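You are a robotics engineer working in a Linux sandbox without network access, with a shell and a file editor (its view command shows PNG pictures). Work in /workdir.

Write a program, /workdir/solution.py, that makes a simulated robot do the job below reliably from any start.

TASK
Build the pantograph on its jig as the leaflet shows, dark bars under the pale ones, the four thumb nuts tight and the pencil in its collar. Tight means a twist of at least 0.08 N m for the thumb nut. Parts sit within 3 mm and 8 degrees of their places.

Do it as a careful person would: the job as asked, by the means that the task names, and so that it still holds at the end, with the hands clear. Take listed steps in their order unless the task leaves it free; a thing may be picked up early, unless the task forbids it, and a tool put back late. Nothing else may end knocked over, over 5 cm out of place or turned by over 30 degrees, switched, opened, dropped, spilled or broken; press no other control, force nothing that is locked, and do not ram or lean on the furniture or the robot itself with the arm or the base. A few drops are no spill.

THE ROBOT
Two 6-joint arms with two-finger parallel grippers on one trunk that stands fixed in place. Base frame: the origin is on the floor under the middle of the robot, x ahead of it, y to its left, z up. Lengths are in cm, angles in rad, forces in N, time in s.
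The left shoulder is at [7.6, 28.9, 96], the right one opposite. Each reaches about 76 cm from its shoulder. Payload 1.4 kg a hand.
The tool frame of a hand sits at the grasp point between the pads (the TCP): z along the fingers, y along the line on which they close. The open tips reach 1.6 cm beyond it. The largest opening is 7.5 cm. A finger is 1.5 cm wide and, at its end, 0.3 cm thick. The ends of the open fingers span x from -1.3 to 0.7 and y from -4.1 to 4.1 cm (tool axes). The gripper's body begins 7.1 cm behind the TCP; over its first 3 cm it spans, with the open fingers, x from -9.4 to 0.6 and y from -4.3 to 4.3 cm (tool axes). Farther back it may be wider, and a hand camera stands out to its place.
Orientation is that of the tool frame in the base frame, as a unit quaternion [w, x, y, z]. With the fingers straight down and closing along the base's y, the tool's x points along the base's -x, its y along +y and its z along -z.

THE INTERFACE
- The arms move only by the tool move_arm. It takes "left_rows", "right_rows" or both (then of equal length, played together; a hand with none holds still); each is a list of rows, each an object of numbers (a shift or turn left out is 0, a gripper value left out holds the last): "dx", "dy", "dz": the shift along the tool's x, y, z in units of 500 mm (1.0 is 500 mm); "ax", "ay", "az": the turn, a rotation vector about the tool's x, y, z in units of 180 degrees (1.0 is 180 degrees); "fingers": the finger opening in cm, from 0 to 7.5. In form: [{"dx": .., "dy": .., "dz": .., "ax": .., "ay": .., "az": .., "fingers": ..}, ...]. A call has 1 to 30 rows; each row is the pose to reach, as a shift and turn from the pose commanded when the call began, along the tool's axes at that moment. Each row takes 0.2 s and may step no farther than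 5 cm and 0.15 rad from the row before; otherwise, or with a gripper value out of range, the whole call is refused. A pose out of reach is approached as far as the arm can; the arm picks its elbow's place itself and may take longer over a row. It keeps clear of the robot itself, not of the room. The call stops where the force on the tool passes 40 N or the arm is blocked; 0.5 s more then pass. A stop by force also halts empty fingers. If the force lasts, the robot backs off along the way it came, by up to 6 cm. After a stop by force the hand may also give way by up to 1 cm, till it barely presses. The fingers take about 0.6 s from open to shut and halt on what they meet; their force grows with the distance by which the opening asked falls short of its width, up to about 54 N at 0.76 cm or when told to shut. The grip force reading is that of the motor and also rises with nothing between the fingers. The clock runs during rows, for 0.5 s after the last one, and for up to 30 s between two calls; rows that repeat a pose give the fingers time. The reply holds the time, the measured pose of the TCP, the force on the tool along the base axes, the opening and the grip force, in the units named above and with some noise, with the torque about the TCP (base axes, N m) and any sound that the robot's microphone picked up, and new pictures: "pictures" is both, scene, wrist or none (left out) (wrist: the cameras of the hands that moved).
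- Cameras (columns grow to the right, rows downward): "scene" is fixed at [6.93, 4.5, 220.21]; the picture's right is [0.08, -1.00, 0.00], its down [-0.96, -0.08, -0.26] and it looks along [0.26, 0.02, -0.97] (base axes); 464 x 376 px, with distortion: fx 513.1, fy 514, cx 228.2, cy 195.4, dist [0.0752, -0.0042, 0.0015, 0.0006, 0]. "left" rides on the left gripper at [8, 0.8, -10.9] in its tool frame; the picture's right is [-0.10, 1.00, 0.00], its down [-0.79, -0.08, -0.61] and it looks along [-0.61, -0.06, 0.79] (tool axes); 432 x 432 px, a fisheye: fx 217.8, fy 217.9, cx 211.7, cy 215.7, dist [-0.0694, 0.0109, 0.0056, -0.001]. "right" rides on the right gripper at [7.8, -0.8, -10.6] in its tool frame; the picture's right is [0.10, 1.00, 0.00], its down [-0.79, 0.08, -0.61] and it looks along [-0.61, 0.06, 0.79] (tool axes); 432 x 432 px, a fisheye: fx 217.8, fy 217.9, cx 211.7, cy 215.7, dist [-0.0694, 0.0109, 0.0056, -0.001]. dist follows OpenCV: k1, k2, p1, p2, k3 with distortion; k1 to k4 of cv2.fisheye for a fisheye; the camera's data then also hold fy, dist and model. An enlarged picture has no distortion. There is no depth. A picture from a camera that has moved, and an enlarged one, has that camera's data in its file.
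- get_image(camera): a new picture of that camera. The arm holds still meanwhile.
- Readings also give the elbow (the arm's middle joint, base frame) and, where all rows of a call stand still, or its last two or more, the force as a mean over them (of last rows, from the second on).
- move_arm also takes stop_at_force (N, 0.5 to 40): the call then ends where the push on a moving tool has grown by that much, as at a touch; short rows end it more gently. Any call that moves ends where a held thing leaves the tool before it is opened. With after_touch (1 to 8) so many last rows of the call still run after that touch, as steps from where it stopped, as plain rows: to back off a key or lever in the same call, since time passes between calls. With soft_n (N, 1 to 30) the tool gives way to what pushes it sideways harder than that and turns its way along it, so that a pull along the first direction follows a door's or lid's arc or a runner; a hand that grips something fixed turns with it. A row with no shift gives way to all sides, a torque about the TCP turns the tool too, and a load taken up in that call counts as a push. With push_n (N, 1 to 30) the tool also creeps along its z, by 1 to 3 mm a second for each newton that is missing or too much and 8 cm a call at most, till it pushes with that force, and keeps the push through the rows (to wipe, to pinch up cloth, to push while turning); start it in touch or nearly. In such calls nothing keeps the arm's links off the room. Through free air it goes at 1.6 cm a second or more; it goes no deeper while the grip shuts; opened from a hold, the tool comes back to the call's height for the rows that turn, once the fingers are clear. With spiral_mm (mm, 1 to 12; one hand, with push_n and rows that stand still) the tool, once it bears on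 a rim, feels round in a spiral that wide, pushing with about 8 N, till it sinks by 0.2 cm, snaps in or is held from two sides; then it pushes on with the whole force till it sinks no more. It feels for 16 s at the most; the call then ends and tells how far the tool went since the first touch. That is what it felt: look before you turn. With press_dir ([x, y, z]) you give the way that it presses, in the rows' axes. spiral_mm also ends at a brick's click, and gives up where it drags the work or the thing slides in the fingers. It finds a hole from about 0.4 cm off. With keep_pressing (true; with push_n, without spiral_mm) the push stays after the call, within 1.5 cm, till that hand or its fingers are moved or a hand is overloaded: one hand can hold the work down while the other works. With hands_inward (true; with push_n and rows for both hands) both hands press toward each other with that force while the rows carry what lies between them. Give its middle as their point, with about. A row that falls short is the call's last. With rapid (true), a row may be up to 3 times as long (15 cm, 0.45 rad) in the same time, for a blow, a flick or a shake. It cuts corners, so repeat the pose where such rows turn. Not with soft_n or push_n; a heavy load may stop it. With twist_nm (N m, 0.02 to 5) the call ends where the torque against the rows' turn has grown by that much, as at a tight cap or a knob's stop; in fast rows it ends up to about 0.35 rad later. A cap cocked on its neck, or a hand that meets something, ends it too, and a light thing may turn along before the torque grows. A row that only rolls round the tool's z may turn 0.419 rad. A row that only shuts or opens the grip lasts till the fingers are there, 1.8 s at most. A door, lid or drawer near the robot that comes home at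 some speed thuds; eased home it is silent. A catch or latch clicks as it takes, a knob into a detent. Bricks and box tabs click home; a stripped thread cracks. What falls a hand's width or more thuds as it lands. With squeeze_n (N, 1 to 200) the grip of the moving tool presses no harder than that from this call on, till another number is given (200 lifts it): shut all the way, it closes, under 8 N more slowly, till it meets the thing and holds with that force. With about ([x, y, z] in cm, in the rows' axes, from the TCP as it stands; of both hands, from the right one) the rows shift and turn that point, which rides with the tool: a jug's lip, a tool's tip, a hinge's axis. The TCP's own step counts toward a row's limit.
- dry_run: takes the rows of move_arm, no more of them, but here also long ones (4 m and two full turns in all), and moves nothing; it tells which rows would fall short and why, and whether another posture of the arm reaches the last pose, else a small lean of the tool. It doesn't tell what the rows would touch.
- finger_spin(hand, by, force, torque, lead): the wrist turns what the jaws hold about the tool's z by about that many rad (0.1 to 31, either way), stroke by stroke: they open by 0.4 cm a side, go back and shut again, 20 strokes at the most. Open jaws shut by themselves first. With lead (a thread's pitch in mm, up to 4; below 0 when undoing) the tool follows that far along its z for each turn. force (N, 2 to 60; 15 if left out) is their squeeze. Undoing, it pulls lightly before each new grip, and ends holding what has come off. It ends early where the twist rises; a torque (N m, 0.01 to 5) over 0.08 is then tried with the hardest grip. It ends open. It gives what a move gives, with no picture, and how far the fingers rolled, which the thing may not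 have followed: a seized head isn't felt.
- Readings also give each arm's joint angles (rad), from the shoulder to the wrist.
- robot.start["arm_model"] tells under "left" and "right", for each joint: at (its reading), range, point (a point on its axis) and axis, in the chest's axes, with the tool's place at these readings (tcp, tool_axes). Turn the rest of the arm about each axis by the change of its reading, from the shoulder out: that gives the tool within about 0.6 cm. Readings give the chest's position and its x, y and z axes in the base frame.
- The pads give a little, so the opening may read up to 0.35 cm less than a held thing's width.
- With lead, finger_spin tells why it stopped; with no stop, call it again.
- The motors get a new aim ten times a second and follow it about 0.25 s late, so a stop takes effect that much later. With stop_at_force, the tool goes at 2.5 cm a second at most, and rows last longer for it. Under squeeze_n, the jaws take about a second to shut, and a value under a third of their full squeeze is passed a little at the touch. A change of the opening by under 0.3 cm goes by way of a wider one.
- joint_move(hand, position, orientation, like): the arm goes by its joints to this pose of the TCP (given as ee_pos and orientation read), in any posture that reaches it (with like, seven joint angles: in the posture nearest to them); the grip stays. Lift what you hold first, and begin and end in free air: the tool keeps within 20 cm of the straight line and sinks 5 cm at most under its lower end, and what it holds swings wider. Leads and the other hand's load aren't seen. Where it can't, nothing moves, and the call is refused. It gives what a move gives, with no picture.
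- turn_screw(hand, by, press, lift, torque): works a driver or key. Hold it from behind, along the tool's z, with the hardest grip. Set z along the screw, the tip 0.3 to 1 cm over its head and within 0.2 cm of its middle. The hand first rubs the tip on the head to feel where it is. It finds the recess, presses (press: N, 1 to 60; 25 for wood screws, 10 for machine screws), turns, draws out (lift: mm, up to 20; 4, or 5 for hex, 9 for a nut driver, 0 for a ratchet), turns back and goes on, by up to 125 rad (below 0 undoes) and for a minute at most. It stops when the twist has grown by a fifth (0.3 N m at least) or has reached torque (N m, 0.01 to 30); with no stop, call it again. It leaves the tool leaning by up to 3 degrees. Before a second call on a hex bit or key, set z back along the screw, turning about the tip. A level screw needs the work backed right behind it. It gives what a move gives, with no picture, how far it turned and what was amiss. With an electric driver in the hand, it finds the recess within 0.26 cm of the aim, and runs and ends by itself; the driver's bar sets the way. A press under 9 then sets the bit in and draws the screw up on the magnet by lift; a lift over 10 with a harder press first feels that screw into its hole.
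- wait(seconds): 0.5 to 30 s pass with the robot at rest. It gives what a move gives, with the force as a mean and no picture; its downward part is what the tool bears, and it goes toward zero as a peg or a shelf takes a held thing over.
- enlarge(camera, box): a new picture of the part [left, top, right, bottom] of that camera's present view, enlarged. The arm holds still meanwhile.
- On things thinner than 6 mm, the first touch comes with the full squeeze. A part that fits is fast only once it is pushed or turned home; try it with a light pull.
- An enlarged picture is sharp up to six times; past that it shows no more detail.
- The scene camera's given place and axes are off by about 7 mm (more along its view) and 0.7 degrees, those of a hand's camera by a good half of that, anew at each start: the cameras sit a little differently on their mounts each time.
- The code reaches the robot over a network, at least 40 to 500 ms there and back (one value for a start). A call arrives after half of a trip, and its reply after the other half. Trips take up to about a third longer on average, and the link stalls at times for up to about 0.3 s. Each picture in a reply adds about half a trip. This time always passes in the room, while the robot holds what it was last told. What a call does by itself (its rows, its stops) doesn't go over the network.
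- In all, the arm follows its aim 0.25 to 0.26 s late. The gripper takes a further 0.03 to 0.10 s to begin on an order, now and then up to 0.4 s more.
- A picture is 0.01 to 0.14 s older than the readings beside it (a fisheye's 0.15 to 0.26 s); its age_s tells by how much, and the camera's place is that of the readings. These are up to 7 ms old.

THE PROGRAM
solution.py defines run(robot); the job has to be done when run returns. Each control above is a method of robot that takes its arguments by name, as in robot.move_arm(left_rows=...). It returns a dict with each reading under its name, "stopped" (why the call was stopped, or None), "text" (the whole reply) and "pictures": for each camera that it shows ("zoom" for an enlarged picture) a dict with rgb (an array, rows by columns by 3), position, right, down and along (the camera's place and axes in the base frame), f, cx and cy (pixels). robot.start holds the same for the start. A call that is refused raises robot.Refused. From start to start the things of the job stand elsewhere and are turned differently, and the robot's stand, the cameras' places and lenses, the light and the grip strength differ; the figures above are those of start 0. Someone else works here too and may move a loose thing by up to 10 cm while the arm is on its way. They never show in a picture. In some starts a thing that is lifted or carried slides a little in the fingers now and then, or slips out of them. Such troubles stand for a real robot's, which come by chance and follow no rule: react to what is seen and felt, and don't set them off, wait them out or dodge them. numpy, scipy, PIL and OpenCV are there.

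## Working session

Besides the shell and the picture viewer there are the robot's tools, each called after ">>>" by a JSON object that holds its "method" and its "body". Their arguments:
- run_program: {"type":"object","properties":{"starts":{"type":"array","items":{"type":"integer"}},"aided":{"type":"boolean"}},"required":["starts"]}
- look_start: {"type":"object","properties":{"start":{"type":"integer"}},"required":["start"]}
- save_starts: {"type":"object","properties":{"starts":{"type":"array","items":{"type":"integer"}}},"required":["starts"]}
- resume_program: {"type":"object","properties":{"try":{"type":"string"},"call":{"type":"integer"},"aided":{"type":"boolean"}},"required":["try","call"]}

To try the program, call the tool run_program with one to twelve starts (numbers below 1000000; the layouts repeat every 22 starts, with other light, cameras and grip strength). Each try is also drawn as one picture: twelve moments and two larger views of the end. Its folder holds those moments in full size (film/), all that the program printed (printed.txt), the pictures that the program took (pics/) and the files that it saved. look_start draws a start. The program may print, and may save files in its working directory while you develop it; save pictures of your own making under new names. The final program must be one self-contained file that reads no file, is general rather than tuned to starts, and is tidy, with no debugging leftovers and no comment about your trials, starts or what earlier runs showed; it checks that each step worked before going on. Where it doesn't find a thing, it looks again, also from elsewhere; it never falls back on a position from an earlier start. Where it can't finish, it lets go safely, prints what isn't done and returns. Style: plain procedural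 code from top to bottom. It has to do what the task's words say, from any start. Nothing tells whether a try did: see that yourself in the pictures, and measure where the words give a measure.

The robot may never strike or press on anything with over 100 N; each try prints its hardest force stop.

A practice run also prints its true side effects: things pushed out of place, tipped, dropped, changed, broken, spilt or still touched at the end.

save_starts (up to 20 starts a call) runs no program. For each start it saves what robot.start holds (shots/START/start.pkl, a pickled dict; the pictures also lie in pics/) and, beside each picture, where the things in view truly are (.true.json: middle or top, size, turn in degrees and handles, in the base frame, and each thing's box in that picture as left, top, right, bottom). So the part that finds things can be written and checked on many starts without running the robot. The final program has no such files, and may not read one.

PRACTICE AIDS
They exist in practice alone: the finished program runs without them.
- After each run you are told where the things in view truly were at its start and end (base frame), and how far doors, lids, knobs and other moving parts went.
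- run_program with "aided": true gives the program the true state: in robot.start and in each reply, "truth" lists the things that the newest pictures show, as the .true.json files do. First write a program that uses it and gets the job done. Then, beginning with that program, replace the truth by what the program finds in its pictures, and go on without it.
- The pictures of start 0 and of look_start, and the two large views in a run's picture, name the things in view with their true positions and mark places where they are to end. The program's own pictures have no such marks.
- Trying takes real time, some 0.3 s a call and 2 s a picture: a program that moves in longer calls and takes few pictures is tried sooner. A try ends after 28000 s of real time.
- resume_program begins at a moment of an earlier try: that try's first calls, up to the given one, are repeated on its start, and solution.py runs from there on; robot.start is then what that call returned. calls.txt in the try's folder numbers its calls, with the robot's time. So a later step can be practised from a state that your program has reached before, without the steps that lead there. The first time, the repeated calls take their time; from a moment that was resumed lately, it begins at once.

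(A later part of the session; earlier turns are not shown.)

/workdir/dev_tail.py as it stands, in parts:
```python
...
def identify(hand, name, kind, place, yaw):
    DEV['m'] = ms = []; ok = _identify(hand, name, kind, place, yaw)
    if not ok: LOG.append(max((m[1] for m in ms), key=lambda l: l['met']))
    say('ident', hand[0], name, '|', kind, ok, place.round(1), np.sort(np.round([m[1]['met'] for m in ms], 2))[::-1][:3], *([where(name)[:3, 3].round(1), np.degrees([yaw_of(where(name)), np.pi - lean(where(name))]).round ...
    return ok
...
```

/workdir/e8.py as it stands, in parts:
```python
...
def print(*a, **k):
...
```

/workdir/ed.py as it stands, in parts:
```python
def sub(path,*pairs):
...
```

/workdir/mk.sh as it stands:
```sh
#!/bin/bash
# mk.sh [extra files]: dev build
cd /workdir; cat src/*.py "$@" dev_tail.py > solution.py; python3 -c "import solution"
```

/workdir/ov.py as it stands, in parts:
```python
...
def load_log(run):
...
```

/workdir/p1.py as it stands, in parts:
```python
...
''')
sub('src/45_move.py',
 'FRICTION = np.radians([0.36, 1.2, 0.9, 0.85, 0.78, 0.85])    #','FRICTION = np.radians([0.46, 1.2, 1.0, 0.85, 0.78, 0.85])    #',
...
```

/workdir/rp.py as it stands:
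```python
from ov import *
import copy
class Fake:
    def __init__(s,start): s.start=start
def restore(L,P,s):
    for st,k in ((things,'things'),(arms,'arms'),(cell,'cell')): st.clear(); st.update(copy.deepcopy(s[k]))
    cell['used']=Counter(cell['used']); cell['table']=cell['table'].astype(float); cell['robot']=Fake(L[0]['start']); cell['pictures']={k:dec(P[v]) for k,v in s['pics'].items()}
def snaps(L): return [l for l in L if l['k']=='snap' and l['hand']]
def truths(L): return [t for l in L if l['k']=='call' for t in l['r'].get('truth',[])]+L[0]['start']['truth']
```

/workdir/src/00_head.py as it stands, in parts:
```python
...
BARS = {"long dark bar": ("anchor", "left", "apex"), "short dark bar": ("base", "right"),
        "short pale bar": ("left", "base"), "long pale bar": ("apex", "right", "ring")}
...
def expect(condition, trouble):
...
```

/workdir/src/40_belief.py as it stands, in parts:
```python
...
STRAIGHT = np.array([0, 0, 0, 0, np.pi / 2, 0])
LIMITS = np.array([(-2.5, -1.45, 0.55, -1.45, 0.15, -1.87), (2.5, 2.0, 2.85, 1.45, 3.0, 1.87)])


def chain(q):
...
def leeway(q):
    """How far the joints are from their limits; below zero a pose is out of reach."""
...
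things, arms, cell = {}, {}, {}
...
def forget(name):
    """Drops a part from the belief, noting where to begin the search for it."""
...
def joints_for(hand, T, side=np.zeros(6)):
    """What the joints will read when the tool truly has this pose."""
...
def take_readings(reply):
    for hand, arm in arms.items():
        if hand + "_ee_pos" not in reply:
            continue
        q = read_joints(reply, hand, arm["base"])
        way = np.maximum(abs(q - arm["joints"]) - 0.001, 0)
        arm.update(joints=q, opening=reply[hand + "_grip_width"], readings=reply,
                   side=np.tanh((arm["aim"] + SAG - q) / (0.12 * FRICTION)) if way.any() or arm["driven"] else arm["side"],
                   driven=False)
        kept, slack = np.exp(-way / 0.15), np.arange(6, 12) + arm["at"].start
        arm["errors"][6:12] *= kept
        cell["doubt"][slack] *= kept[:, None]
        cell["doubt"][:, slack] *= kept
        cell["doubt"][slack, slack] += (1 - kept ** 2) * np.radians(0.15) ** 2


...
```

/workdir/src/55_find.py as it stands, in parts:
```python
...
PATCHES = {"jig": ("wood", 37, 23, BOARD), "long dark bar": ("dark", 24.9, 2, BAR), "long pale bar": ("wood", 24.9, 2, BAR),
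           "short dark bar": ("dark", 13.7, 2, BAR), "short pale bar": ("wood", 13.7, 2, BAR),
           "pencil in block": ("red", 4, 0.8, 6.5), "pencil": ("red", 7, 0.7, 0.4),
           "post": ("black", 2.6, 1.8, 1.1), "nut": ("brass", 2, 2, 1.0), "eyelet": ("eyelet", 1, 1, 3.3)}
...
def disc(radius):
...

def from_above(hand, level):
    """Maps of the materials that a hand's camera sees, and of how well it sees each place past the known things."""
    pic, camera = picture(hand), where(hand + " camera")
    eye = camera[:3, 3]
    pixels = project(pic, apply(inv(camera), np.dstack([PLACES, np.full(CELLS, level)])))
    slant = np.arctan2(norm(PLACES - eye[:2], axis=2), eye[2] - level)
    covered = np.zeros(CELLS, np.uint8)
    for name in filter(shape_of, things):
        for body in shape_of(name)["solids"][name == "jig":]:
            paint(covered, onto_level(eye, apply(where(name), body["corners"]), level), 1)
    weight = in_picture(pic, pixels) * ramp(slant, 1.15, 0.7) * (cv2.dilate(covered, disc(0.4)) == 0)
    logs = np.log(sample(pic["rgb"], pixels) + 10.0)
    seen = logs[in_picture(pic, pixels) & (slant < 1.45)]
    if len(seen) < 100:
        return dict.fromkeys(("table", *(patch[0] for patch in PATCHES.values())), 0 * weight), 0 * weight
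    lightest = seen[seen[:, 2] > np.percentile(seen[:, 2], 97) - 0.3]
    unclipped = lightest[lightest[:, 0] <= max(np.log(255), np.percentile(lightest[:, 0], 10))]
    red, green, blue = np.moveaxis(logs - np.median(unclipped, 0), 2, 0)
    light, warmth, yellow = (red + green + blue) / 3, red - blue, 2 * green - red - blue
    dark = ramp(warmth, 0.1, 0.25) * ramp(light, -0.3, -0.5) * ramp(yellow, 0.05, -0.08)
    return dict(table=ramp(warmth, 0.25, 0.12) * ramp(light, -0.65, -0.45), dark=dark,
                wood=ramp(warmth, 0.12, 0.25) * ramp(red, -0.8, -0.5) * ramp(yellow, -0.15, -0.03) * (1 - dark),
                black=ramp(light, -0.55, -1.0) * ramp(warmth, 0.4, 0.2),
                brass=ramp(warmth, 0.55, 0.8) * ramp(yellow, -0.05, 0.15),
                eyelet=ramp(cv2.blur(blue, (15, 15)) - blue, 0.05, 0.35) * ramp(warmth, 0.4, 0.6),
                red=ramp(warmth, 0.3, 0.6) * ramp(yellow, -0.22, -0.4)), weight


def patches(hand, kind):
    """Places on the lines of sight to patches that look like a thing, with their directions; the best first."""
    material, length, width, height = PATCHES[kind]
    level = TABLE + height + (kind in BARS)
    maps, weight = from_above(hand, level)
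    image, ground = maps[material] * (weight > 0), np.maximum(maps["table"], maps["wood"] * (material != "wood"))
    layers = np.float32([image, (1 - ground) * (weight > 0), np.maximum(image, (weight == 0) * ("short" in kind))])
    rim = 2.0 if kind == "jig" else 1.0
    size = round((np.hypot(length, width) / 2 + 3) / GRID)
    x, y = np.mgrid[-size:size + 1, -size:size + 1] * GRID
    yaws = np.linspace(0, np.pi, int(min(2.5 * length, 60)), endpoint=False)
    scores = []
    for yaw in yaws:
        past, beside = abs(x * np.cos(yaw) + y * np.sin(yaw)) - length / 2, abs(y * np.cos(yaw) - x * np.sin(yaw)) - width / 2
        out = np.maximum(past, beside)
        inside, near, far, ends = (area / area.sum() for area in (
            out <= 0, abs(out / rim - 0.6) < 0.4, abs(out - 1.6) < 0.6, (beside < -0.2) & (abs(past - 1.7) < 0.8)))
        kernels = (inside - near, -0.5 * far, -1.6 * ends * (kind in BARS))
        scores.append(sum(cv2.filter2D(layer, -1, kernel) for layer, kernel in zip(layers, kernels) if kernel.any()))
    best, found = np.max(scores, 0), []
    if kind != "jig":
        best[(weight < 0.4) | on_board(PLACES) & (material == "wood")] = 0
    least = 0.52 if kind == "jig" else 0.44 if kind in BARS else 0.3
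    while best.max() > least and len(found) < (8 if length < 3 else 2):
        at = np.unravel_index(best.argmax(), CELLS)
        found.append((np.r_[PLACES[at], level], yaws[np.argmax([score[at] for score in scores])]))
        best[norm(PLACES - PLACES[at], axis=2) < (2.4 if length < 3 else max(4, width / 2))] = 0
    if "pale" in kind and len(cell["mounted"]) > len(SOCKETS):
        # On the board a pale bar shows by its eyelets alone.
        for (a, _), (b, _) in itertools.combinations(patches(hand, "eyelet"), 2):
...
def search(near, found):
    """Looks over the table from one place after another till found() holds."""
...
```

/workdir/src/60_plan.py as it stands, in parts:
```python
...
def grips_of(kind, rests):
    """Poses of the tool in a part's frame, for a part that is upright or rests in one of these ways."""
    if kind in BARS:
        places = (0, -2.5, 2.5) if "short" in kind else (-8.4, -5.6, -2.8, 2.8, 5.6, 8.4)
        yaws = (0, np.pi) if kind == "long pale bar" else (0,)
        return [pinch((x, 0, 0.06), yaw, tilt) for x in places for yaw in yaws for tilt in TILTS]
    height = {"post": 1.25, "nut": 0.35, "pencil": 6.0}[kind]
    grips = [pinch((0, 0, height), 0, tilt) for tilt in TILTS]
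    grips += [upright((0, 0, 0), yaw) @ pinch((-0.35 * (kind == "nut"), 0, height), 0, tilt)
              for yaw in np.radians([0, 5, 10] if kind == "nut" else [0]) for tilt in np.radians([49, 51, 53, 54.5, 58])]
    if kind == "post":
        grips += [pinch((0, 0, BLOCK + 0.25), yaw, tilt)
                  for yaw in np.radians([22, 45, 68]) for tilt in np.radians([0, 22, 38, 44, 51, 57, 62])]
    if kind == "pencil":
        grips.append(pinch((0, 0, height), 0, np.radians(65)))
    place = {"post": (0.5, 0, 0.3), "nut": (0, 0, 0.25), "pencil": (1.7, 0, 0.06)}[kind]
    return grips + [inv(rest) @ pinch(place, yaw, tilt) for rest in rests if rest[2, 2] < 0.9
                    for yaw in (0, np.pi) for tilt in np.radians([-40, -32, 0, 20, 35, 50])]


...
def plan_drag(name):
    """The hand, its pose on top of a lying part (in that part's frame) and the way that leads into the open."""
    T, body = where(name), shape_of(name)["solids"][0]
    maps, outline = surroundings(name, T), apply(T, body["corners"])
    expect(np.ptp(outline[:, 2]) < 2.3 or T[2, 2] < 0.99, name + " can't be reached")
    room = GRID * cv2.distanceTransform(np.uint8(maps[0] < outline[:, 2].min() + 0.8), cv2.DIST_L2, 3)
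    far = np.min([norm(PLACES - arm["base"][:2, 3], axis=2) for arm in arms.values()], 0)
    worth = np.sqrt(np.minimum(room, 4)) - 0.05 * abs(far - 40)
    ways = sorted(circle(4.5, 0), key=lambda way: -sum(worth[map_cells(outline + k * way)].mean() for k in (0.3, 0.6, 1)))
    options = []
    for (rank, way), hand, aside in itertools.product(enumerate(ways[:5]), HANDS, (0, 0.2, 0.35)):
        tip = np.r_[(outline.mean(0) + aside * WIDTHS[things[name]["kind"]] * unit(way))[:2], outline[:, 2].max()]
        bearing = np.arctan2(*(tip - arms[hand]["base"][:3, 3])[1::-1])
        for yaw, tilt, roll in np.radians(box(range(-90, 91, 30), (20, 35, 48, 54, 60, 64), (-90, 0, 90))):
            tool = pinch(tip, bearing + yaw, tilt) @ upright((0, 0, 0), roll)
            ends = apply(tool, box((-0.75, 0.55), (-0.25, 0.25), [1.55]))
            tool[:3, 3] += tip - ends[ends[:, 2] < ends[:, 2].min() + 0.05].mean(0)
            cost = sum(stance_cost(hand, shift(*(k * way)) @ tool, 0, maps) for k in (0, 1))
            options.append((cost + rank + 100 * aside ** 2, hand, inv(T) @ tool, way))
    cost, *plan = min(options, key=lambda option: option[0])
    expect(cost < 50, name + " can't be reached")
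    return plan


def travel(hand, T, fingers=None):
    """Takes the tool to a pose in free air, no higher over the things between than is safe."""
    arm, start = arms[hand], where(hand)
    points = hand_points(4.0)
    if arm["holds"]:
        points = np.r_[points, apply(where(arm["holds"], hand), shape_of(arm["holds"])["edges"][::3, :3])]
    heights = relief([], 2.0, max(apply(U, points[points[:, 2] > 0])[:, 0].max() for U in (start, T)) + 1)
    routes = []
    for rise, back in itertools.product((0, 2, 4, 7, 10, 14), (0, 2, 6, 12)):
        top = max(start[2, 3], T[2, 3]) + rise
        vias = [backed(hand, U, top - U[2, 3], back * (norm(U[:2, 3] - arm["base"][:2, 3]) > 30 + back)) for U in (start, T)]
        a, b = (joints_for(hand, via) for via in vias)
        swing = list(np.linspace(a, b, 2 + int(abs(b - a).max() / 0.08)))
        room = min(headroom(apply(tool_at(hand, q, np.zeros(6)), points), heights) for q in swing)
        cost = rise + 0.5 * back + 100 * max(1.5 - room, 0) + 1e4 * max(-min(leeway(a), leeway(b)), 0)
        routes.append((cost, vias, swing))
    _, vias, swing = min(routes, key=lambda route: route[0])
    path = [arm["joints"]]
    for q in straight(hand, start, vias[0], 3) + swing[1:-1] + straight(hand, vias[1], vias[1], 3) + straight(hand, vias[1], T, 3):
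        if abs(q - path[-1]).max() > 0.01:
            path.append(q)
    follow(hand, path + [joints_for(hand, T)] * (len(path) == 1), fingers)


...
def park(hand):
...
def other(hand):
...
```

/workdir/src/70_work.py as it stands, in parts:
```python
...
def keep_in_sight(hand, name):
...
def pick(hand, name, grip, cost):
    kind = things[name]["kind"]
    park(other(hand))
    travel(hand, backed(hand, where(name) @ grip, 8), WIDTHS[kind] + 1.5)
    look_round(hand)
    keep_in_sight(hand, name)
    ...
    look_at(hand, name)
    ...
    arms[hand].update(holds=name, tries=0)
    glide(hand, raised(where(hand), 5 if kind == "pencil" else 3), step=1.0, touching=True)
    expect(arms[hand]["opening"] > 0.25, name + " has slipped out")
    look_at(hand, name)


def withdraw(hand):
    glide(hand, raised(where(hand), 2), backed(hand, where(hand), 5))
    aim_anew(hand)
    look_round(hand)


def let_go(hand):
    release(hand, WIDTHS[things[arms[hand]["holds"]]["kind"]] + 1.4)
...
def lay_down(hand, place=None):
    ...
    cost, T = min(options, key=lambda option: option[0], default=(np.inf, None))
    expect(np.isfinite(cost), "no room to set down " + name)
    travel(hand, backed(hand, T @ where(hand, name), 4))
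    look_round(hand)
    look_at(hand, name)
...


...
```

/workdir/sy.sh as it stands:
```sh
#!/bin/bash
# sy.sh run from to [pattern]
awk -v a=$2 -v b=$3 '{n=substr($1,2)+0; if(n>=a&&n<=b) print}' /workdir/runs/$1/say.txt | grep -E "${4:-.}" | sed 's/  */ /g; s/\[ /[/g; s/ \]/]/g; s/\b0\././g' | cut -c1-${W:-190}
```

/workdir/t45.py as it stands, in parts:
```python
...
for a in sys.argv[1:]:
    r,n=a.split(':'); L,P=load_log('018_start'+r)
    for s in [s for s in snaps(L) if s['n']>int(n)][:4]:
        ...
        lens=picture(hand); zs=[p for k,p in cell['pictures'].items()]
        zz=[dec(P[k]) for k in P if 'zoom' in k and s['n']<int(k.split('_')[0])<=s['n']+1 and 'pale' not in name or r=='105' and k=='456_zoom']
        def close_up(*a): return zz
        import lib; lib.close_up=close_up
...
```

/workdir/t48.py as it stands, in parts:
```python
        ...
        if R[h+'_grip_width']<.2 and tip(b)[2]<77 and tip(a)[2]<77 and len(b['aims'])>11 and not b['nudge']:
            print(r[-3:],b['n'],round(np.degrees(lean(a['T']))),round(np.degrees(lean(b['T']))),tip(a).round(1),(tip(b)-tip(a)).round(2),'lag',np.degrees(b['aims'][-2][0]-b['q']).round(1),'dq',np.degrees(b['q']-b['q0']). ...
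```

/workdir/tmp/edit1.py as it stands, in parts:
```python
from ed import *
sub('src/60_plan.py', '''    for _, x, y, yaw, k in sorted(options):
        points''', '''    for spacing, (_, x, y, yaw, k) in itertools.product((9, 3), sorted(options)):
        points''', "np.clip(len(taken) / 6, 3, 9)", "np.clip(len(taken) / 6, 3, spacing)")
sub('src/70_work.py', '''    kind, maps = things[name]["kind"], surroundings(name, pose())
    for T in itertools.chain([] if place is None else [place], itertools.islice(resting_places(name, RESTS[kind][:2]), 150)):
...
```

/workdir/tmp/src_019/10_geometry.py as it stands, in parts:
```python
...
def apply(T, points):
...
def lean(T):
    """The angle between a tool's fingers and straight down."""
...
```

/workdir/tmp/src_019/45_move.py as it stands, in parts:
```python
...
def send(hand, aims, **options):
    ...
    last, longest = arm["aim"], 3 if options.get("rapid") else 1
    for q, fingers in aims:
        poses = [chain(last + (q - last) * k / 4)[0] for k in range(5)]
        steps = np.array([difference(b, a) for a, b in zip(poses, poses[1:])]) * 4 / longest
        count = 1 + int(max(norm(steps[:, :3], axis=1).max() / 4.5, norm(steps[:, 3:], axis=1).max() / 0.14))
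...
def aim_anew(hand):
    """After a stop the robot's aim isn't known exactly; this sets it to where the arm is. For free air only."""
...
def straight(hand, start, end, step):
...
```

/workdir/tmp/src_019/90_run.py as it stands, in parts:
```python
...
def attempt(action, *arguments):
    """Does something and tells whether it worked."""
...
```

View /workdir/tmp/a.png

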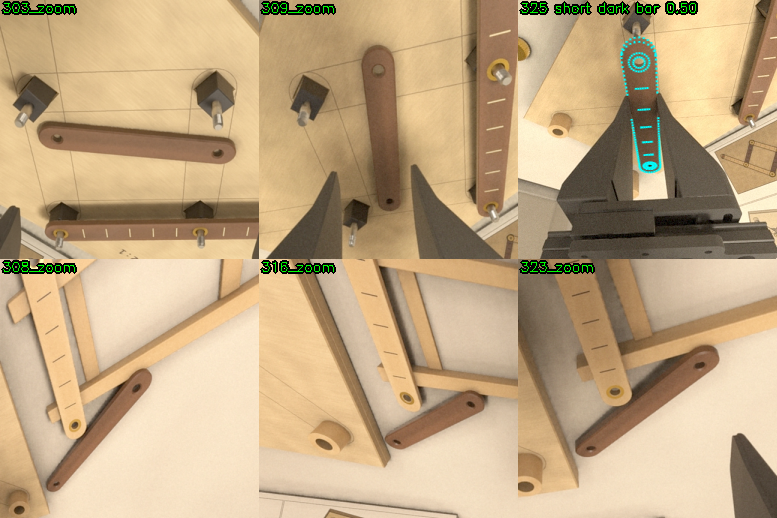

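```bash
cd /workdir && W=200 ./sy.sh 022_start172 40 2000 "DRAG|TROUBLE|PLAN \('nut|ident . nut.*True" | tail -32; echo; W=220 ./sy.sh 022_start142 821 1160 "ident.*True|TROUBLE|PLAN|sunk" | head -16; echo;  W=200 ./sy.sh 022_start146 958 1050 "ident|TROUBLE|PLAN|STOP|pencil" | head -24
```

```text
[43 84s] ident r nut 0 | nut True [36.2 -7.5 75.] [.8 .64 .64] [36.3 -7.7 74.] [107. .] ([35.8, -7.5], [74.0, 75.4], -161.0, 0)
[60 103s] ident l nut 1 | nut True [35.5 1.2 75.] [.83 .74 .73] [35.5 1.1 74.] [108. .] ([35.2, 1.0], [74.0, 75.4], -58.0, 0)
[65 130s] ident r nut 2 | nut True [38. -25.8 75.] [.73 .57 .57] [38.1 -25.7 74.] [108. .] ([37.6, -25.8], [74.0, 75.4], 88.0, 0)
[207 418s] TROUBLE stopped in row 8 (left hand): the held thing left the tool; the commanded pose is now the measured one
[257 520s] TROUBLE inj
[277 562s] ident r nut 3 | nut True [74.8 -33.8 75.] [.81 .65 .64] [76. -33.9 74.] [108. .] ([75.5, -34.5], [74.0, 75.4], -123.0, 0)
[346 680s] TROUBLE stopped in row 9 (left hand): the held thing left the tool; the commanded pose is now the measured one
[420 811s] TROUBLE inj
[458 933s] TROUBLE no short pale bar is to be seen
[539 1076s] TROUBLE inj
[583 1170s] TROUBLE long pale bar isn't where it was
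[632 1264s] PLAN ('nut', ('apex',)) ('nut 1', 'right', 5) 3.0 tilt 33.0 [-.253 .439 1.991] None
[647 1302s] TROUBLE inj
[658 1324s] ident l nut 1 | nut True [34.5 1.8 75.] [.9 .74 .51] [35.1 1.4 75.1] [-43. 90.] ([34.6, 1.8], [73.6, 76.5], -136.0, 90)
[658 1324s] PLAN ('nut', ('apex',)) ('nut 2', 'right', 5) 3.0 tilt 33.0 [.131 .489 1.991] None
[673 1381s] TROUBLE inj
[682 1393s] ident r nut 2 | nut True [50.5 -18.2 75.] [.79 .62 .6] [49.4 -18.3 76.] [109. .] ([49.1, -18.5], [76.0, 77.4], 97.0, 0)
[682 1393s] PLAN ('nut', ('apex',)) ('nut 2', 'right', 6) 6.2 tilt 38.0 [-.409 .409 1.949] None
[864 1928s] PLAN ('nut', ('left',)) ('nut 0', 'left', 2) .8 tilt 16.0 [.204 .204 2.04] None
[879 1983s] TROUBLE inj
[890 2006s] ident r nut 0 | nut True [35.8 -7.2 75.] [.72 .54 .53] [35.8 -7.1 74.] [72. .] ([35.6, -7.1], [74.0, 75.4], -161.0, 0)
[890 2006s] PLAN ('nut', ('left',)) ('nut 0', 'left', 3) 1.3 tilt 22.0 [.181 .313 2.04] None
[921 2087s] PLAN ('nut', ('right',)) ('nut 1', 'left', 46) 5.5 tilt 53.0 [-.517 -. 1.691] [34. 6. 74. . . .]
[943 2154s] PLAN ('nut', ('right',)) ('nut 1', 'right', 2) .7 tilt 16.0 [-.278 .075 2.04] None
[974 2222s] PLAN ('nut', ('base',)) ('nut 3', 'right', 18) 5.6 tilt 54.0 [.232 1.313 1.727] [35. 6. 74. . . .]
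[982 2244s] TROUBLE nut 3 isn't in the fingers
[990 2255s] PLAN ('nut', ('base',)) ('nut 3', 'right', 23) 5.8 tilt 54.0 [.116 1.328 1.727] [32. 8. 74. . . .]
[993 2270s] TROUBLE nut 3 isn't where it was
[1004 2289s] ident r nut 3 | nut True [80. -33.5 75.] [.87 .75 .65] [80.4 -34.2 75.1] [-51. 90.] ([79.5, -34.3], [73.6, 76.5], 41.0, 90)
[1004 2289s] PLAN ('nut', ('base',)) ('nut 3', 'left', 0) inf tilt 90.0 [-.1 . 1.95] None

[821 1664s] TROUBLE inj
[830 1674s] ident r nut 0 | nut True [43. -34.5 75.] [.89 .75 .73] [42.9 -34.7 74.] [108. .] ([42.8, -34.5], [74.0, 75.4], -135.0, 0)
[831 1674s] ident r nut 1 | nut True [46. -16.5 75.] [.81 .71 .7] [44.7 -17.1 77.1] [144. 90.] ([44.2, -16.5], [75.6, 78.5], -127.0, 90)
[831 1674s] PLAN ('nut', ('right',)) ('nut 0', 'right', 1) .2 tilt 8.0 [.097 .167 2.011] None
[856 1745s] sunk 0 [.07 .13] lag [.1 .9 .1 -.9 -.1 -.] F [.3, -1.1, 3.5] w 2.04 ([46.2, -10.8], [79.4, 80.8], -92.0, 0)
[860 1750s] PLAN ('nut', ('base',)) ('nut 1', 'right', 33) 54.8 tilt 15.0 [-.724 .194 1.05] [29.4 -24.693 74.587 -1.027 .593 1.891]
[883 1816s] PLAN ('nut', ('base',)) ('nut 1', 'left', 9) 2.5 tilt 41.0 [-.08 .021 2.09] None
[913 1874s] sunk 0 [.5 .46] lag [-.1 1.9 .5 -.7 -1.9 -.2] F [-1.9, .6, 3.3] w 1.95 ([38.0, -3.7], [79.0, 82.2], -58.0, 58)
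[931 1903s] sunk 0 [.3 .49] lag [-.1 1.8 .7 -.9 -1.3 -.3] F [1.0, 1.2, 4.3] w 1.95 ([38.2, -3.4], [79.0, 82.2], -58.0, 58)
[948 1931s] sunk 0 [.4 .5] lag [-.2 2.2 .3 -.5 -.9 -.2] F [.8, .6, 5.1] w 1.95 ([38.3, -3.4], [79.0, 82.3], -59.0, 58)
[964 1958s] sunk 0 [.16 .41] lag [-.2 1.7 .6 -1.1 -1.7 -.4] F [1.4, -.3, 5.0] w 1.95 ([38.2, -3.2], [79.0, 82.2], -57.0, 59)
[979 1983s] sunk 0 [.51 .38] lag [-.1 1.7 .4 -.7 -1.9 -.2] F [-1.2, .4, 3.5] w 1.94 ([37.9, -3.6], [79.0, 82.2], -58.0, 60)
[996 2012s] sunk 0 [.78 .12] lag [. 1.5 .3 -.5 -2.1 -.1] F [-2.4, .0, 2.5] w 1.94 ([37.5, -3.7], [78.7, 81.9], -58.0, 59)
[997 2016s] TROUBLE nut 1 doesn't go in
[1032 2080s] sunk 0 [.42 .54] lag [-.1 1.8 .8 -1.1 -2. -.1] F [-1.2, .6, 4.8] w 1.94 ([38.0, -3.6], [79.1, 82.3], -58.0, 55)
[1051 2113s] sunk 0 [.34 .51] lag [-.1 1.8 .8 -1.1 -1.4 -.1] F [.4, .9, 3.9] w 1.94 ([38.0, -3.5], [79.1, 82.3], -58.0, 54)

[958 1739s] obs r pencil met [.71 .73 .72] d [.46 .03 -.17] [-.2 -1.7 .] chi 2.6 at [59.59 -33.5 78.63]
[959 1745s] INJECT pencil 19 24 [37.273 -17.792 90.783]
[959 1745s] TROUBLE inj
[970 1755s] ident r pencil | pencil in block False [30. -16.2 80.5] [.04] ([32.0, -16.0], [73.8, 74.9], 170.0, 90)
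[971 1755s] obs r pencil met [.85] d [.14 .22 -.39] [3.1 .5 .8] chi 1.1 at [31.26 -19.42 74.36]
[971 1755s] ident r pencil | pencil True [32. -14.2 74.4] [.85 .72] [31.3 -19.4 74.4] [-157. 90.] ([32.0, -16.0], [73.8, 74.9], 170.0, 90)
[971 1755s] PLAN ('pencil', ('ring',)) ('pencil', 'right', 19) 55.1 tilt 24.0 [-1.33 .356 6.163] [25.843 15.6 74.375 -.41 1.532 .41]
[974 1772s] obs r pencil met [.77 .78 .85] d [.16 -.02 .11] [-. .3 -1.7] chi 1.5 at [31.27 -19.36 74.33]
[976 1774s] obs r pencil met [.71 .77 .78] d [.13 -.08 .18] [-.2 -.3 4.9] chi 1.9 at [31.3 -19.3 74.25]
[977 1777s] STOPPED move_arm stopped in row 6 (right hand): the force on the tool passed its limit at 40 N (the readings are from after the stop); the commanded pose is now the measured one
[977 1777s] TROUBLE stopped in row 6 (right hand): the force on the tool passed its limit at 40 N (the readings are from after the stop); the commanded pose is now the measured one
[987 1786s] PLAN ('pencil', ('ring',)) ('pencil', 'left', 0) inf tilt 91.0 [-.1 . 7.6] None
[991 1803s] obs l pencil met [.81 .88 .9] d [.03 .06 .01] [-.1 . -.3] chi 1.5 at [31.29 -19.29 74.21]
[993 1805s] obs l pencil STRAY1 met [.79 .88 .89] d [.29 -.03 -.37] [-.6 -2.2 -.2] chi 3.0 at [31.29 -19.51 74.15]
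[1003 1827s] TROUBLE pencil couldn't be gripped where it lay
[1016 1848s] ident r pencil | pencil in block False [29. -17. 80.5] [.04] ([31.3, -16.0], [73.9, 74.9], 170.0, 90)
[1017 1848s] obs r pencil met [.74] d [-.12 .29 -.25] [3.1 .5 -2.2] chi 1.0 at [30.53 -19.49 74.39]
[1017 1848s] ident r pencil | pencil True [31.2 -14.5 74.4] [.74 .62] [30.5 -19.5 74.4] [-18. 90.] ([31.3, -16.0], [73.9, 74.9], 170.0, 90)
[1017 1848s] PLAN ('pencil', ('ring',)) ('pencil', 'right', 20) 14.1 tilt 35.0 [-1.311 . 5.965] [25.843 15.6 74.375 -.41 1.532 .41]
[1020 1860s] obs r pencil met [.77 .79 .81] d [.12 -.03 .1] [-.4 -.1 -2.9] chi 1.2 at [30.56 -19.44 74.35]
[1022 1863s] obs r pencil met [.67 .7 .77] d [.05 .03 .12] [-.2 .1 -2.4] chi 1.6 at [30.56 -19.41 74.35]
[1024 1866s] obs r pencil met [.48 .52 .55] d [.05 -.02 .09] [. . -3.1] chi 1.1 at [30.56 -19.4 74.33]
[1031 1878s] obs r pencil met [.61 .67 .74] d [-.04 .04 .23] [. -.1 .1] chi 2.0 at [30.43 -19.16 79.49]
[1034 1884s] obs r pencil STRAY1 met [.55 .64 .65] d [-.05 . .25] [-.1 1.1 .1] chi 1.6 at [24.99 14.73 76.8]
```

```bash
cd /workdir && W=200 ./sy.sh 022_start172 974 995 . | head -40; cat > t52.py <<'EOF'
from rp import *
L,P=load_log(sys.argv[1]); a,b=int(sys.argv[2]),int(sys.argv[3]); h=sys.argv[4]; w=sys.argv[5]
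for l in L:
    if a<=l['n']<=b:
        if l['k']=='send': T=l['T']; print(l['n'],'tip',apply(T,(0.55,0,1.6)).round(2),'lean',np.degrees(lean(T)).round(1),'lag',np.degrees(l['aims'][-1][0]-l['q']).round(1),'q',l['q'].round(2))
        if l['k']=='call':
            r=l['r']
            if l['name']=='move_arm': print(l['n'],'F',r[h+'_ft_force'],'w',r[h+'_grip_width'])
            else: print(l['n'],[(t['centre'],t['tilt']) for t in r.get('truth',[]) if w in t['name'] and norm(np.subtract(t['centre'],r[h+'_ee_pos'] if h+'_ee_pos' in r else T[:3,3]))<18])
EOF
python3 t52.py 022_start172 975 993 right nut
```

```text
[974 2222s] obs r nut 1 met [.8 .8 .8] d [-.14 .05 .23] [. -.1 .] chi 1.5 at [51.46 -10.57 79.41]
[974 2222s] confirm nut 1 [.02 .03] ([51.2, -10.7], [79.4, 80.8], -173.0, 0)
[974 2222s] PLAN ('nut', ('base',)) ('nut 3', 'right', 18) 5.6 tilt 54.0 [.232 1.313 1.727] [35. 6. 74. . . .]
[976 2233s] obs r jig UNSEEN met [. . .] d [. . -.] [-. . .] chi .0 at [50.85 -2.79 74.]
[977 2233s] obs r nut 3 met [.82 .83 .82] d [.1 .1 .03] [. -.1 -.7] chi .6 at [76.05 -33.97 74.]
[979 2238s] obs r nut 3 met [.65 .65 .66] d [.11 .04 -.1] [.1 . .4] chi 1.5 at [76.02 -33.96 74.]
[981 2241s] obs r nut 3 met [.69 .71 .7] d [.02 -. .] [.5 -.1 -2.1] chi 1.2 at [76.02 -33.95 74.]
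[981 2241s] home right 0 nudges .9 from [.16 -.11 -.02] to [.16 -.11 -.02] [-.3 -.2 -2.6]
[982 2244s] TROUBLE nut 3 isn't in the fingers
[987 2255s] obs r jig met [.58 .58 .58] d [-.01 .05 -.03] [.1 . -.1] chi .7 at [50.85 -2.79 73.99]
[988 2255s] obs r nut 2 met [.85 .85 .85] d [-.17 .25 .31] [.1 .1 -.] chi 1.3 at [59.37 -2.74 78.84]
[988 2255s] confirm nut 2 [.07 -.55] ([59.2, -3.0], [78.8, 80.2], 61.0, 0)
[989 2255s] obs r nut 0 met [.87 .87 .87] d [-.18 .13 .24] [.2 -.1 -.] chi 1.4 at [51.25 4.96 79.42]
[989 2255s] confirm nut 0 [.05 .02] ([51.2, 4.7], [79.4, 80.8], -144.0, 0)
[990 2255s] obs r nut 1 met [.82 .82 .82] d [-.11 .07 .19] [-.2 .1 -.] chi 1.0 at [51.45 -10.56 79.41]
[990 2255s] confirm nut 1 [.03 .03] ([51.2, -10.7], [79.4, 80.8], -173.0, 0)
[990 2255s] PLAN ('nut', ('base',)) ('nut 3', 'right', 23) 5.8 tilt 54.0 [.116 1.328 1.727] [32. 8. 74. . . .]
[992 2270s] obs r jig UNSEEN met [. . .] d [. . .] [. -. .] chi .0 at [50.84 -2.79 73.99]
[993 2270s] obs r nut 3 UNSEEN met [.08 .09 .08] d [.05 -.15 .21] [-.4 .1 .1] chi 1.1 at [76.02 -33.95 74.]
[993 2270s] TROUBLE nut 3 isn't where it was
975 F [3.9, -0.6, 0.6] w 3.66
975 tip [ 73.3  -33.82  82.22] lean 54.3 lag [ 0.1  0.   0.4 -0.7  0.3 -0.3] q [-0.11  1.11  0.96  0.16  1.36 -0.13]
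976 [([75.5, -34.5, 74.7], 0)]
977 [([75.5, -34.5, 74.7], 0)]
978 F [-5.7, -1.0, 0.8] w 3.66
978 tip [ 75.22 -34.05  76.12] lean 53.4 lag [ 0.2  0.7 -1.4 -0.2  0.1  0.2] q [-0.1   1.34  0.72  0.17  1.39 -0.12]
979 [([75.5, -34.5, 74.7], 0)]
980 F [-1.6, 0.1, 0.7] w 3.66
980 tip [ 75.5  -33.87  74.38] lean 54.2 lag [ 0.2  0.6 -0.9 -0.4  0.1 -0.1] q [-0.1   1.39  0.71  0.13  1.38 -0.13]
981 [([75.5, -34.5, 74.7], 0)]
982 F [-5.3, 0.7, 1.3] w 0.0
982 tip [ 75.56 -33.89  74.38] lean 54.3 lag [ 0.2  0.5 -0.6 -0.5  0.  -0.1] q [-0.1   1.4   0.7   0.13  1.38 -0.13]
983 F [-1.7, -0.4, -0.3] w 1.4
983 tip [ 75.55 -34.02  74.45] lean 54.3 lag [ 0.1 -0.1 -0.4  0.1  0.  -0. ] q [-0.1   1.39  0.7   0.13  1.38 -0.13]
984 F [0.1, 1.2, -0.9] w 1.4
984 tip [ 73.46 -33.87  81.27] lean 54.5 lag [-0.1 -0.8 -0.4  0.3 -0.2 -0.2] q [-0.11  1.13  0.97  0.13  1.37 -0.13]
985 F [1.8, 1.3, -0.5] w 7.48
985 tip [45.41 -5.28 92.71] lean 17.7 lag [-0.4 -1.2  0.2  1.   0.3  0.1] q [0.55 0.68 1.04 1.13 1.56 0.01]
986 [([51.2, -10.7, 80.1], 0)]
987 [([51.2, -10.7, 80.1], 0)]
988 [([51.2, -10.7, 80.1], 0)]
989 [([51.2, -10.7, 80.1], 0)]
990 [([51.2, -10.7, 80.1], 0)]
991 F [-2.0, -0.6, 0.5] w 3.69
991 tip [ 73.02 -33.82  81.57] lean 53.6 lag [-0.1 -0.2 -0.  -0.6 -0.1 -0.3] q [-0.12  1.12  0.96  0.17  1.33 -0.16]
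992 [([79.5, -34.3, 75.0], 90)]
993 [([79.5, -34.3, 75.0], 90)]
```

```bash
cd /workdir && cp -r src tmp/src_022 && cat > tmp/edit2.py <<'EOF'
from ed import *
sub('src/60_plan.py',
'''        a, b = (joints_for(hand, via) for via in vias)
        swing = list(np.linspace(a, b, 2 + int(abs(b - a).max() / 0.08)))
''','''        a, b = (joints_for(hand, via) for via in vias)
        swing = list(np.linspace(*np.clip([a, b], *LIMITS), 2 + int(abs(b - a).max() / 0.08)))
''',
'1e4 * max(-min(leeway(a), leeway(b)), 0)','300 * max(-min(leeway(a), leeway(b)), 0)',
'''straight(hand, start, vias[0], 3) + swing[1:-1] + straight(hand, vias[1], vias[1], 3) + straight(hand, vias[1], T, 3):
        if abs(q - path[-1]).max() > 0.01:
''','''straight(hand, start, vias[0], 3) + swing[1:-1] + straight(hand, vias[1], vias[1], 3) + straight(hand, vias[1], T, 3):
        if abs(q - path[-1]).max() > 0.01:
''',
'(-0.35 * (kind == "nut"), 0, height)','(-0.08 * (kind == "nut"), 0, height)',
'HANDS, (0, 0.2, 0.35))','HANDS, (-0.25, 0, 0.3))','100 * aside ** 2','30 * (aside + 0.25) ** 2')
sub('src/10_geometry.py','''3.0, 1.87)])
''','''3.0, 1.87)])
END_STOPS = np.array([(-2.55, -1.5, 0.3, -1.5, 0.08, -2.02), (2.55, 2.03, 3.0, 1.5, 3.06, 2.02)])
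''')
sub('src/45_move.py','''    for q, fingers in aims:
        poses''','''    for q, fingers in aims:
        q = np.clip(q, *END_STOPS)
        poses''')
sub('src/70_work.py','''    expect(np.isfinite(cost), "no room to set down " + name)
''','''    expect(np.isfinite(cost), "no room to set down " + name)
    park(other(hand))
''','''    withdraw(hand)
    keep_in_sight(hand, name)
''','''    withdraw(hand)
    if place is None or T[2, 2] < 0.9:
        forget(name)
        search(cell.pop("last seen"), lambda: name in things)
    else:
        keep_in_sight(hand, name)
''')
sub('src/90_run.py','''touching=True)
        aim_anew(hand)''','''touching=True)
        attempt(aim_anew, hand)''')
sub('src/55_find.py','def from_above(hand, level):','def from_above(hand, level, beneath=()):',
'''    for name in filter(shape_of, things):
''','''    for name in filter(shape_of, set(things) - set(beneath)):
''',
'''    maps, weight = from_above(hand, level)
''','''    beneath = [name for name, thing in things.items()
               if kind in BARS and PATCHES.get(thing["kind"], PATCHES[kind])[0] != material]
    maps, weight = from_above(hand, level, beneath)
''',
'''        best[(weight < 0.4) |''','''        best[(cv2.dilate(weight, disc(2 * (kind in BARS and "last seen" in cell["used"]))) < 0.4) |''')
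sub('src/55_find.py','''disc(2 * (kind in BARS and "last seen" in cell["used"]))''','''disc(2 * (kind in BARS and bool(cell["used"][kind])))''')
sub('src/60_plan.py','np.linspace(*np.clip([a, b], *LIMITS), 2','np.linspace(*np.clip([a, b], *END_STOPS), 2')
EOF
PYTHONPATH=. python3 tmp/edit2.py && sed -i 's/if not ok: LOG.append/if not ok and ms: LOG.append/' dev_tail.py && cat lib.py | head -20 && sed -e "s/018_start/022_start/" -e "s/ or r=='105' and k=='456_zoom'//" t45.py > t53.py && sed -i "s/def close_up(\*a): return zz/def close_up(*a): return []/" t53.py && python3 t53.py 141:217 145:206 147:297 172:420
```

```text
Traceback (most recent call last):
  File "/workdir/tmp/edit2.py", line 16, in <module>
    sub('src/10_geometry.py','''3.0, 1.87)])
    ~~~^^^^^^^^^^^^^^^^^^^^^^^^^^^^^^^^^^^^^
  File "/workdir/ed.py", line 4, in sub
    assert s.count(a)==1,(s.count(a),a)
           ^^^^^^^^^^^^^
AssertionError: (0, '3.0, 1.87)])\n')
```

```bash
cd /workdir && grep -n "^LIMITS" src/*.py; cp tmp/src_022/*.py src/ && sed -i "s#sub('src/10_geometry.py','''3.0, 1.87)\])#sub('src/10_geometry.py','''3.0, 1.87)])#" tmp/edit2.py && grep -n "1.87" src/*.py | cat -A | cut -c1-200
```

```text
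src/40_belief.py:10:LIMITS = np.array([(-2.5, -1.45, 0.55, -1.45, 0.15, -1.87), (2.5, 2.0, 2.85, 1.45, 3.0, 1.87)])
src/40_belief.py:10:LIMITS = np.array([(-2.5, -1.45, 0.55, -1.45, 0.15, -1.87), (2.5, 2.0, 2.85, 1.45, 3.0, 1.87)])$
```

```bash
cd /workdir && sed -i "s#src/10_geometry.py#src/40_belief.py#; s/(-2.55, -1.5, 0.3, -1.5, 0.08, -2.02), (2.55, 2.03, 3.0, 1.5, 3.06, 2.02)/(-2.55, -1.52, 0.3, -1.52, 0.06, -2.04), (2.55, 2.04, 3.03, 1.52, 3.08, 2.04)/" tmp/edit2.py && PYTHONPATH=. python3 tmp/edit2.py && sed -i 's/if not ok: LOG.append/if not ok and ms: LOG.append/' dev_tail.py && sed -e "s/018_start/022_start/" -e "s/ or r=='105' and k=='456_zoom'//" t45.py > t53.py && sed -i "s/def close_up(\*a): return zz/def close_up(*a): return []/" t53.py && python3 t53.py 141:217 145:206 147:297 172:420
```

```text
141 230 long dark bar 3 1 (array([46.4, 20.2, 76. ]), array([164.,   2.]), np.float64(0.58)) [46.3, 20.3, 76.3] -16.0 0
141 233 long dark bar 2 0 [] [46.3, 20.3, 76.3] -16.0 0
141 236 long dark bar 8 1 (array([46.5, 20.1, 76. ]), array([164.,   0.]), np.float64(0.52)) [46.3, 20.3, 76.3] -16.0 0
141 239 long dark bar 1 0 [] [46.3, 20.3, 76.3] -16.0 0
145 217 long dark bar 2 1 (array([39.8, 10.6, 76. ]), array([6., 0.]), np.float64(0.7)) [40.2, 11.1, 76.3] 7.0 0
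145 220 long dark bar 0 0 [] [40.2, 11.1, 76.3] 7.0 0
145 223 long dark bar 8 1 (array([39.9, 10.5, 75.9]), array([5., 4.]), np.float64(0.57)) [40.2, 11.1, 76.3] 7.0 0
145 226 long dark bar 1 0 [] [40.2, 11.1, 76.3] 7.0 0
147 307 short dark bar 2 0 [] [56.5, 17.3, 76.3] -42.0 0
147 310 short dark bar 0 0 [] [56.5, 17.3, 76.3] -42.0 0
147 313 short dark bar 4 0 [] [56.5, 17.3, 76.3] -42.0 0
147 316 short dark bar 0 0 [] [56.5, 17.3, 76.3] -42.0 0
172 432 short pale bar 0 0 [] [47.1, 3.0, 78.5] -127.0 0
172 435 short pale bar 0 0 [] [47.1, 3.0, 78.5] -127.0 0
172 438 short pale bar 4 0 [] [47.1, 3.0, 78.5] -127.0 0
172 441 short pale bar 0 0 [] [47.1, 3.0, 78.5] -127.0 0
```

```bash
cd /workdir && ./mk.sh && python3 smoke.py && timeout 550 python3 t8.py 18 17 15 2>&1 | grep -i nut | cut -c1-150 | tail -20
```

```text
smoke ok after 69 calls
```

```bash
cd /workdir && cat t8.py | head -40; timeout 550 python3 t8.py 18 17 2>&1 | cut -c1-400 | tail -8
```

```text
# offline planning over layouts
from lib import *
import lib,sys
from multiprocessing import Pool
def setup(i):
    class R: start=pickle.load(open(f'shots/{i}/start.pkl','rb'))
    begin(R); seen=[]; n={}
    for cam in ('scene','left','right'):
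        for t in json.load(open(f'shots/{i}/pics/000_{cam}.true.json'))['things']:
            if t['centre'] in seen: continue
            seen.append(t['centre']); kind={'pantograph jig':'jig','pivot post':'post','thumb nut':'nut','red pencil stub':'pencil'}.get(t['name'],t['name'])
            if kind not in SHAPES: continue
            name=kind
            if kind in('post','nut'): name=f'{kind} {n.get(kind,0)}'; n[kind]=n.get(kind,0)+1
            put(name,kind,None,true_pose(t),np.eye(6)*1e-6)
            if kind=='pencil': put('block','block',None,raised(true_pose(t),-.5),np.eye(6)*1e-6)
    j=where('jig')[:2,3]; cell['table'][:]=(PLACES[...,0]>j[0]-21)&(PLACES[...,0]<j[0]+15)&(abs(PLACES[...,1]-j[1])<45)
    mid=np.mean([where(b)[:2,3] for b in BARS if b in things],0); cell['table'][0]*=norm(PLACES-mid,axis=2)>13
def go(i):
    setup(i); out=[]; t0=time.time()
    for step in STEPS:
        kind,points=step; seat=seat_of(kind,points); s=''
        for _ in range(5):
            loose=[n for n,t in things.items() if t['kind']==kind and t['carrier'] is None]
            if not loose: s='none'; break
            plan=min((plan_move(n,where('jig')@seat) for n in loose),key=lambda p:p['cost']); name=plan['name']
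            s+=f"{plan['hand'][0].upper()}{np.degrees(lean(where(name)@plan['grip'])):.0f}:{plan['cost']:.0f}"+('' if plan['stop'] is None else '>')
            if plan['cost']>14: s+='@%.0f,%.0f'%tuple(where(name)[:2,3])
            if plan['stop'] is None: hand_over(name,'jig',0,where('jig')@seat); cell['mounted'][step]=name; break
            hand_over(name,None,0,plan['stop'])
        if kind=='nut' and loose:
            try: h,t,a,b=stroke_plan(name,cell['mounted'].get(('post',points))); s+=f"[{h[0]}{np.degrees(t):.0f},{np.degrees(a-b):.0f}]"
            except Mishap: s+='[none]'
            hand_over(name,'jig',0,raised(where(name),-.6))
        out.append(s)
    print(i,' '.join(out[:4]),'|',' '.join(out[4:8]),'|',' '.join(out[8:12]),'|',out[12],f'{time.time()-t0:.0f}s',flush=True)
if __name__=='__main__': Pool(2).map(go,list(map(int,sys.argv[1:])),1)
17 R22:2 R16:1 R8:0 R46:5>R0:0 | L16:2 L8:3>R0:1 L16:3>R8:0 L8:3>R8:1 | R28:2[r38,112] R16:1[r22,136] R33:3[r8,208] R51:6>R8:0[r0,216] | R33:3 51s
18 R33:4 R28:3 R8:0 R33:5>R8:0 | L8:1 L16:1 L0:2 L8:3>R8:1 | R33:3[r42,96] L16:1[l16,136] R8:1[r8,208] R55:5>R8:0[r0,216] | R16:1 53s
```

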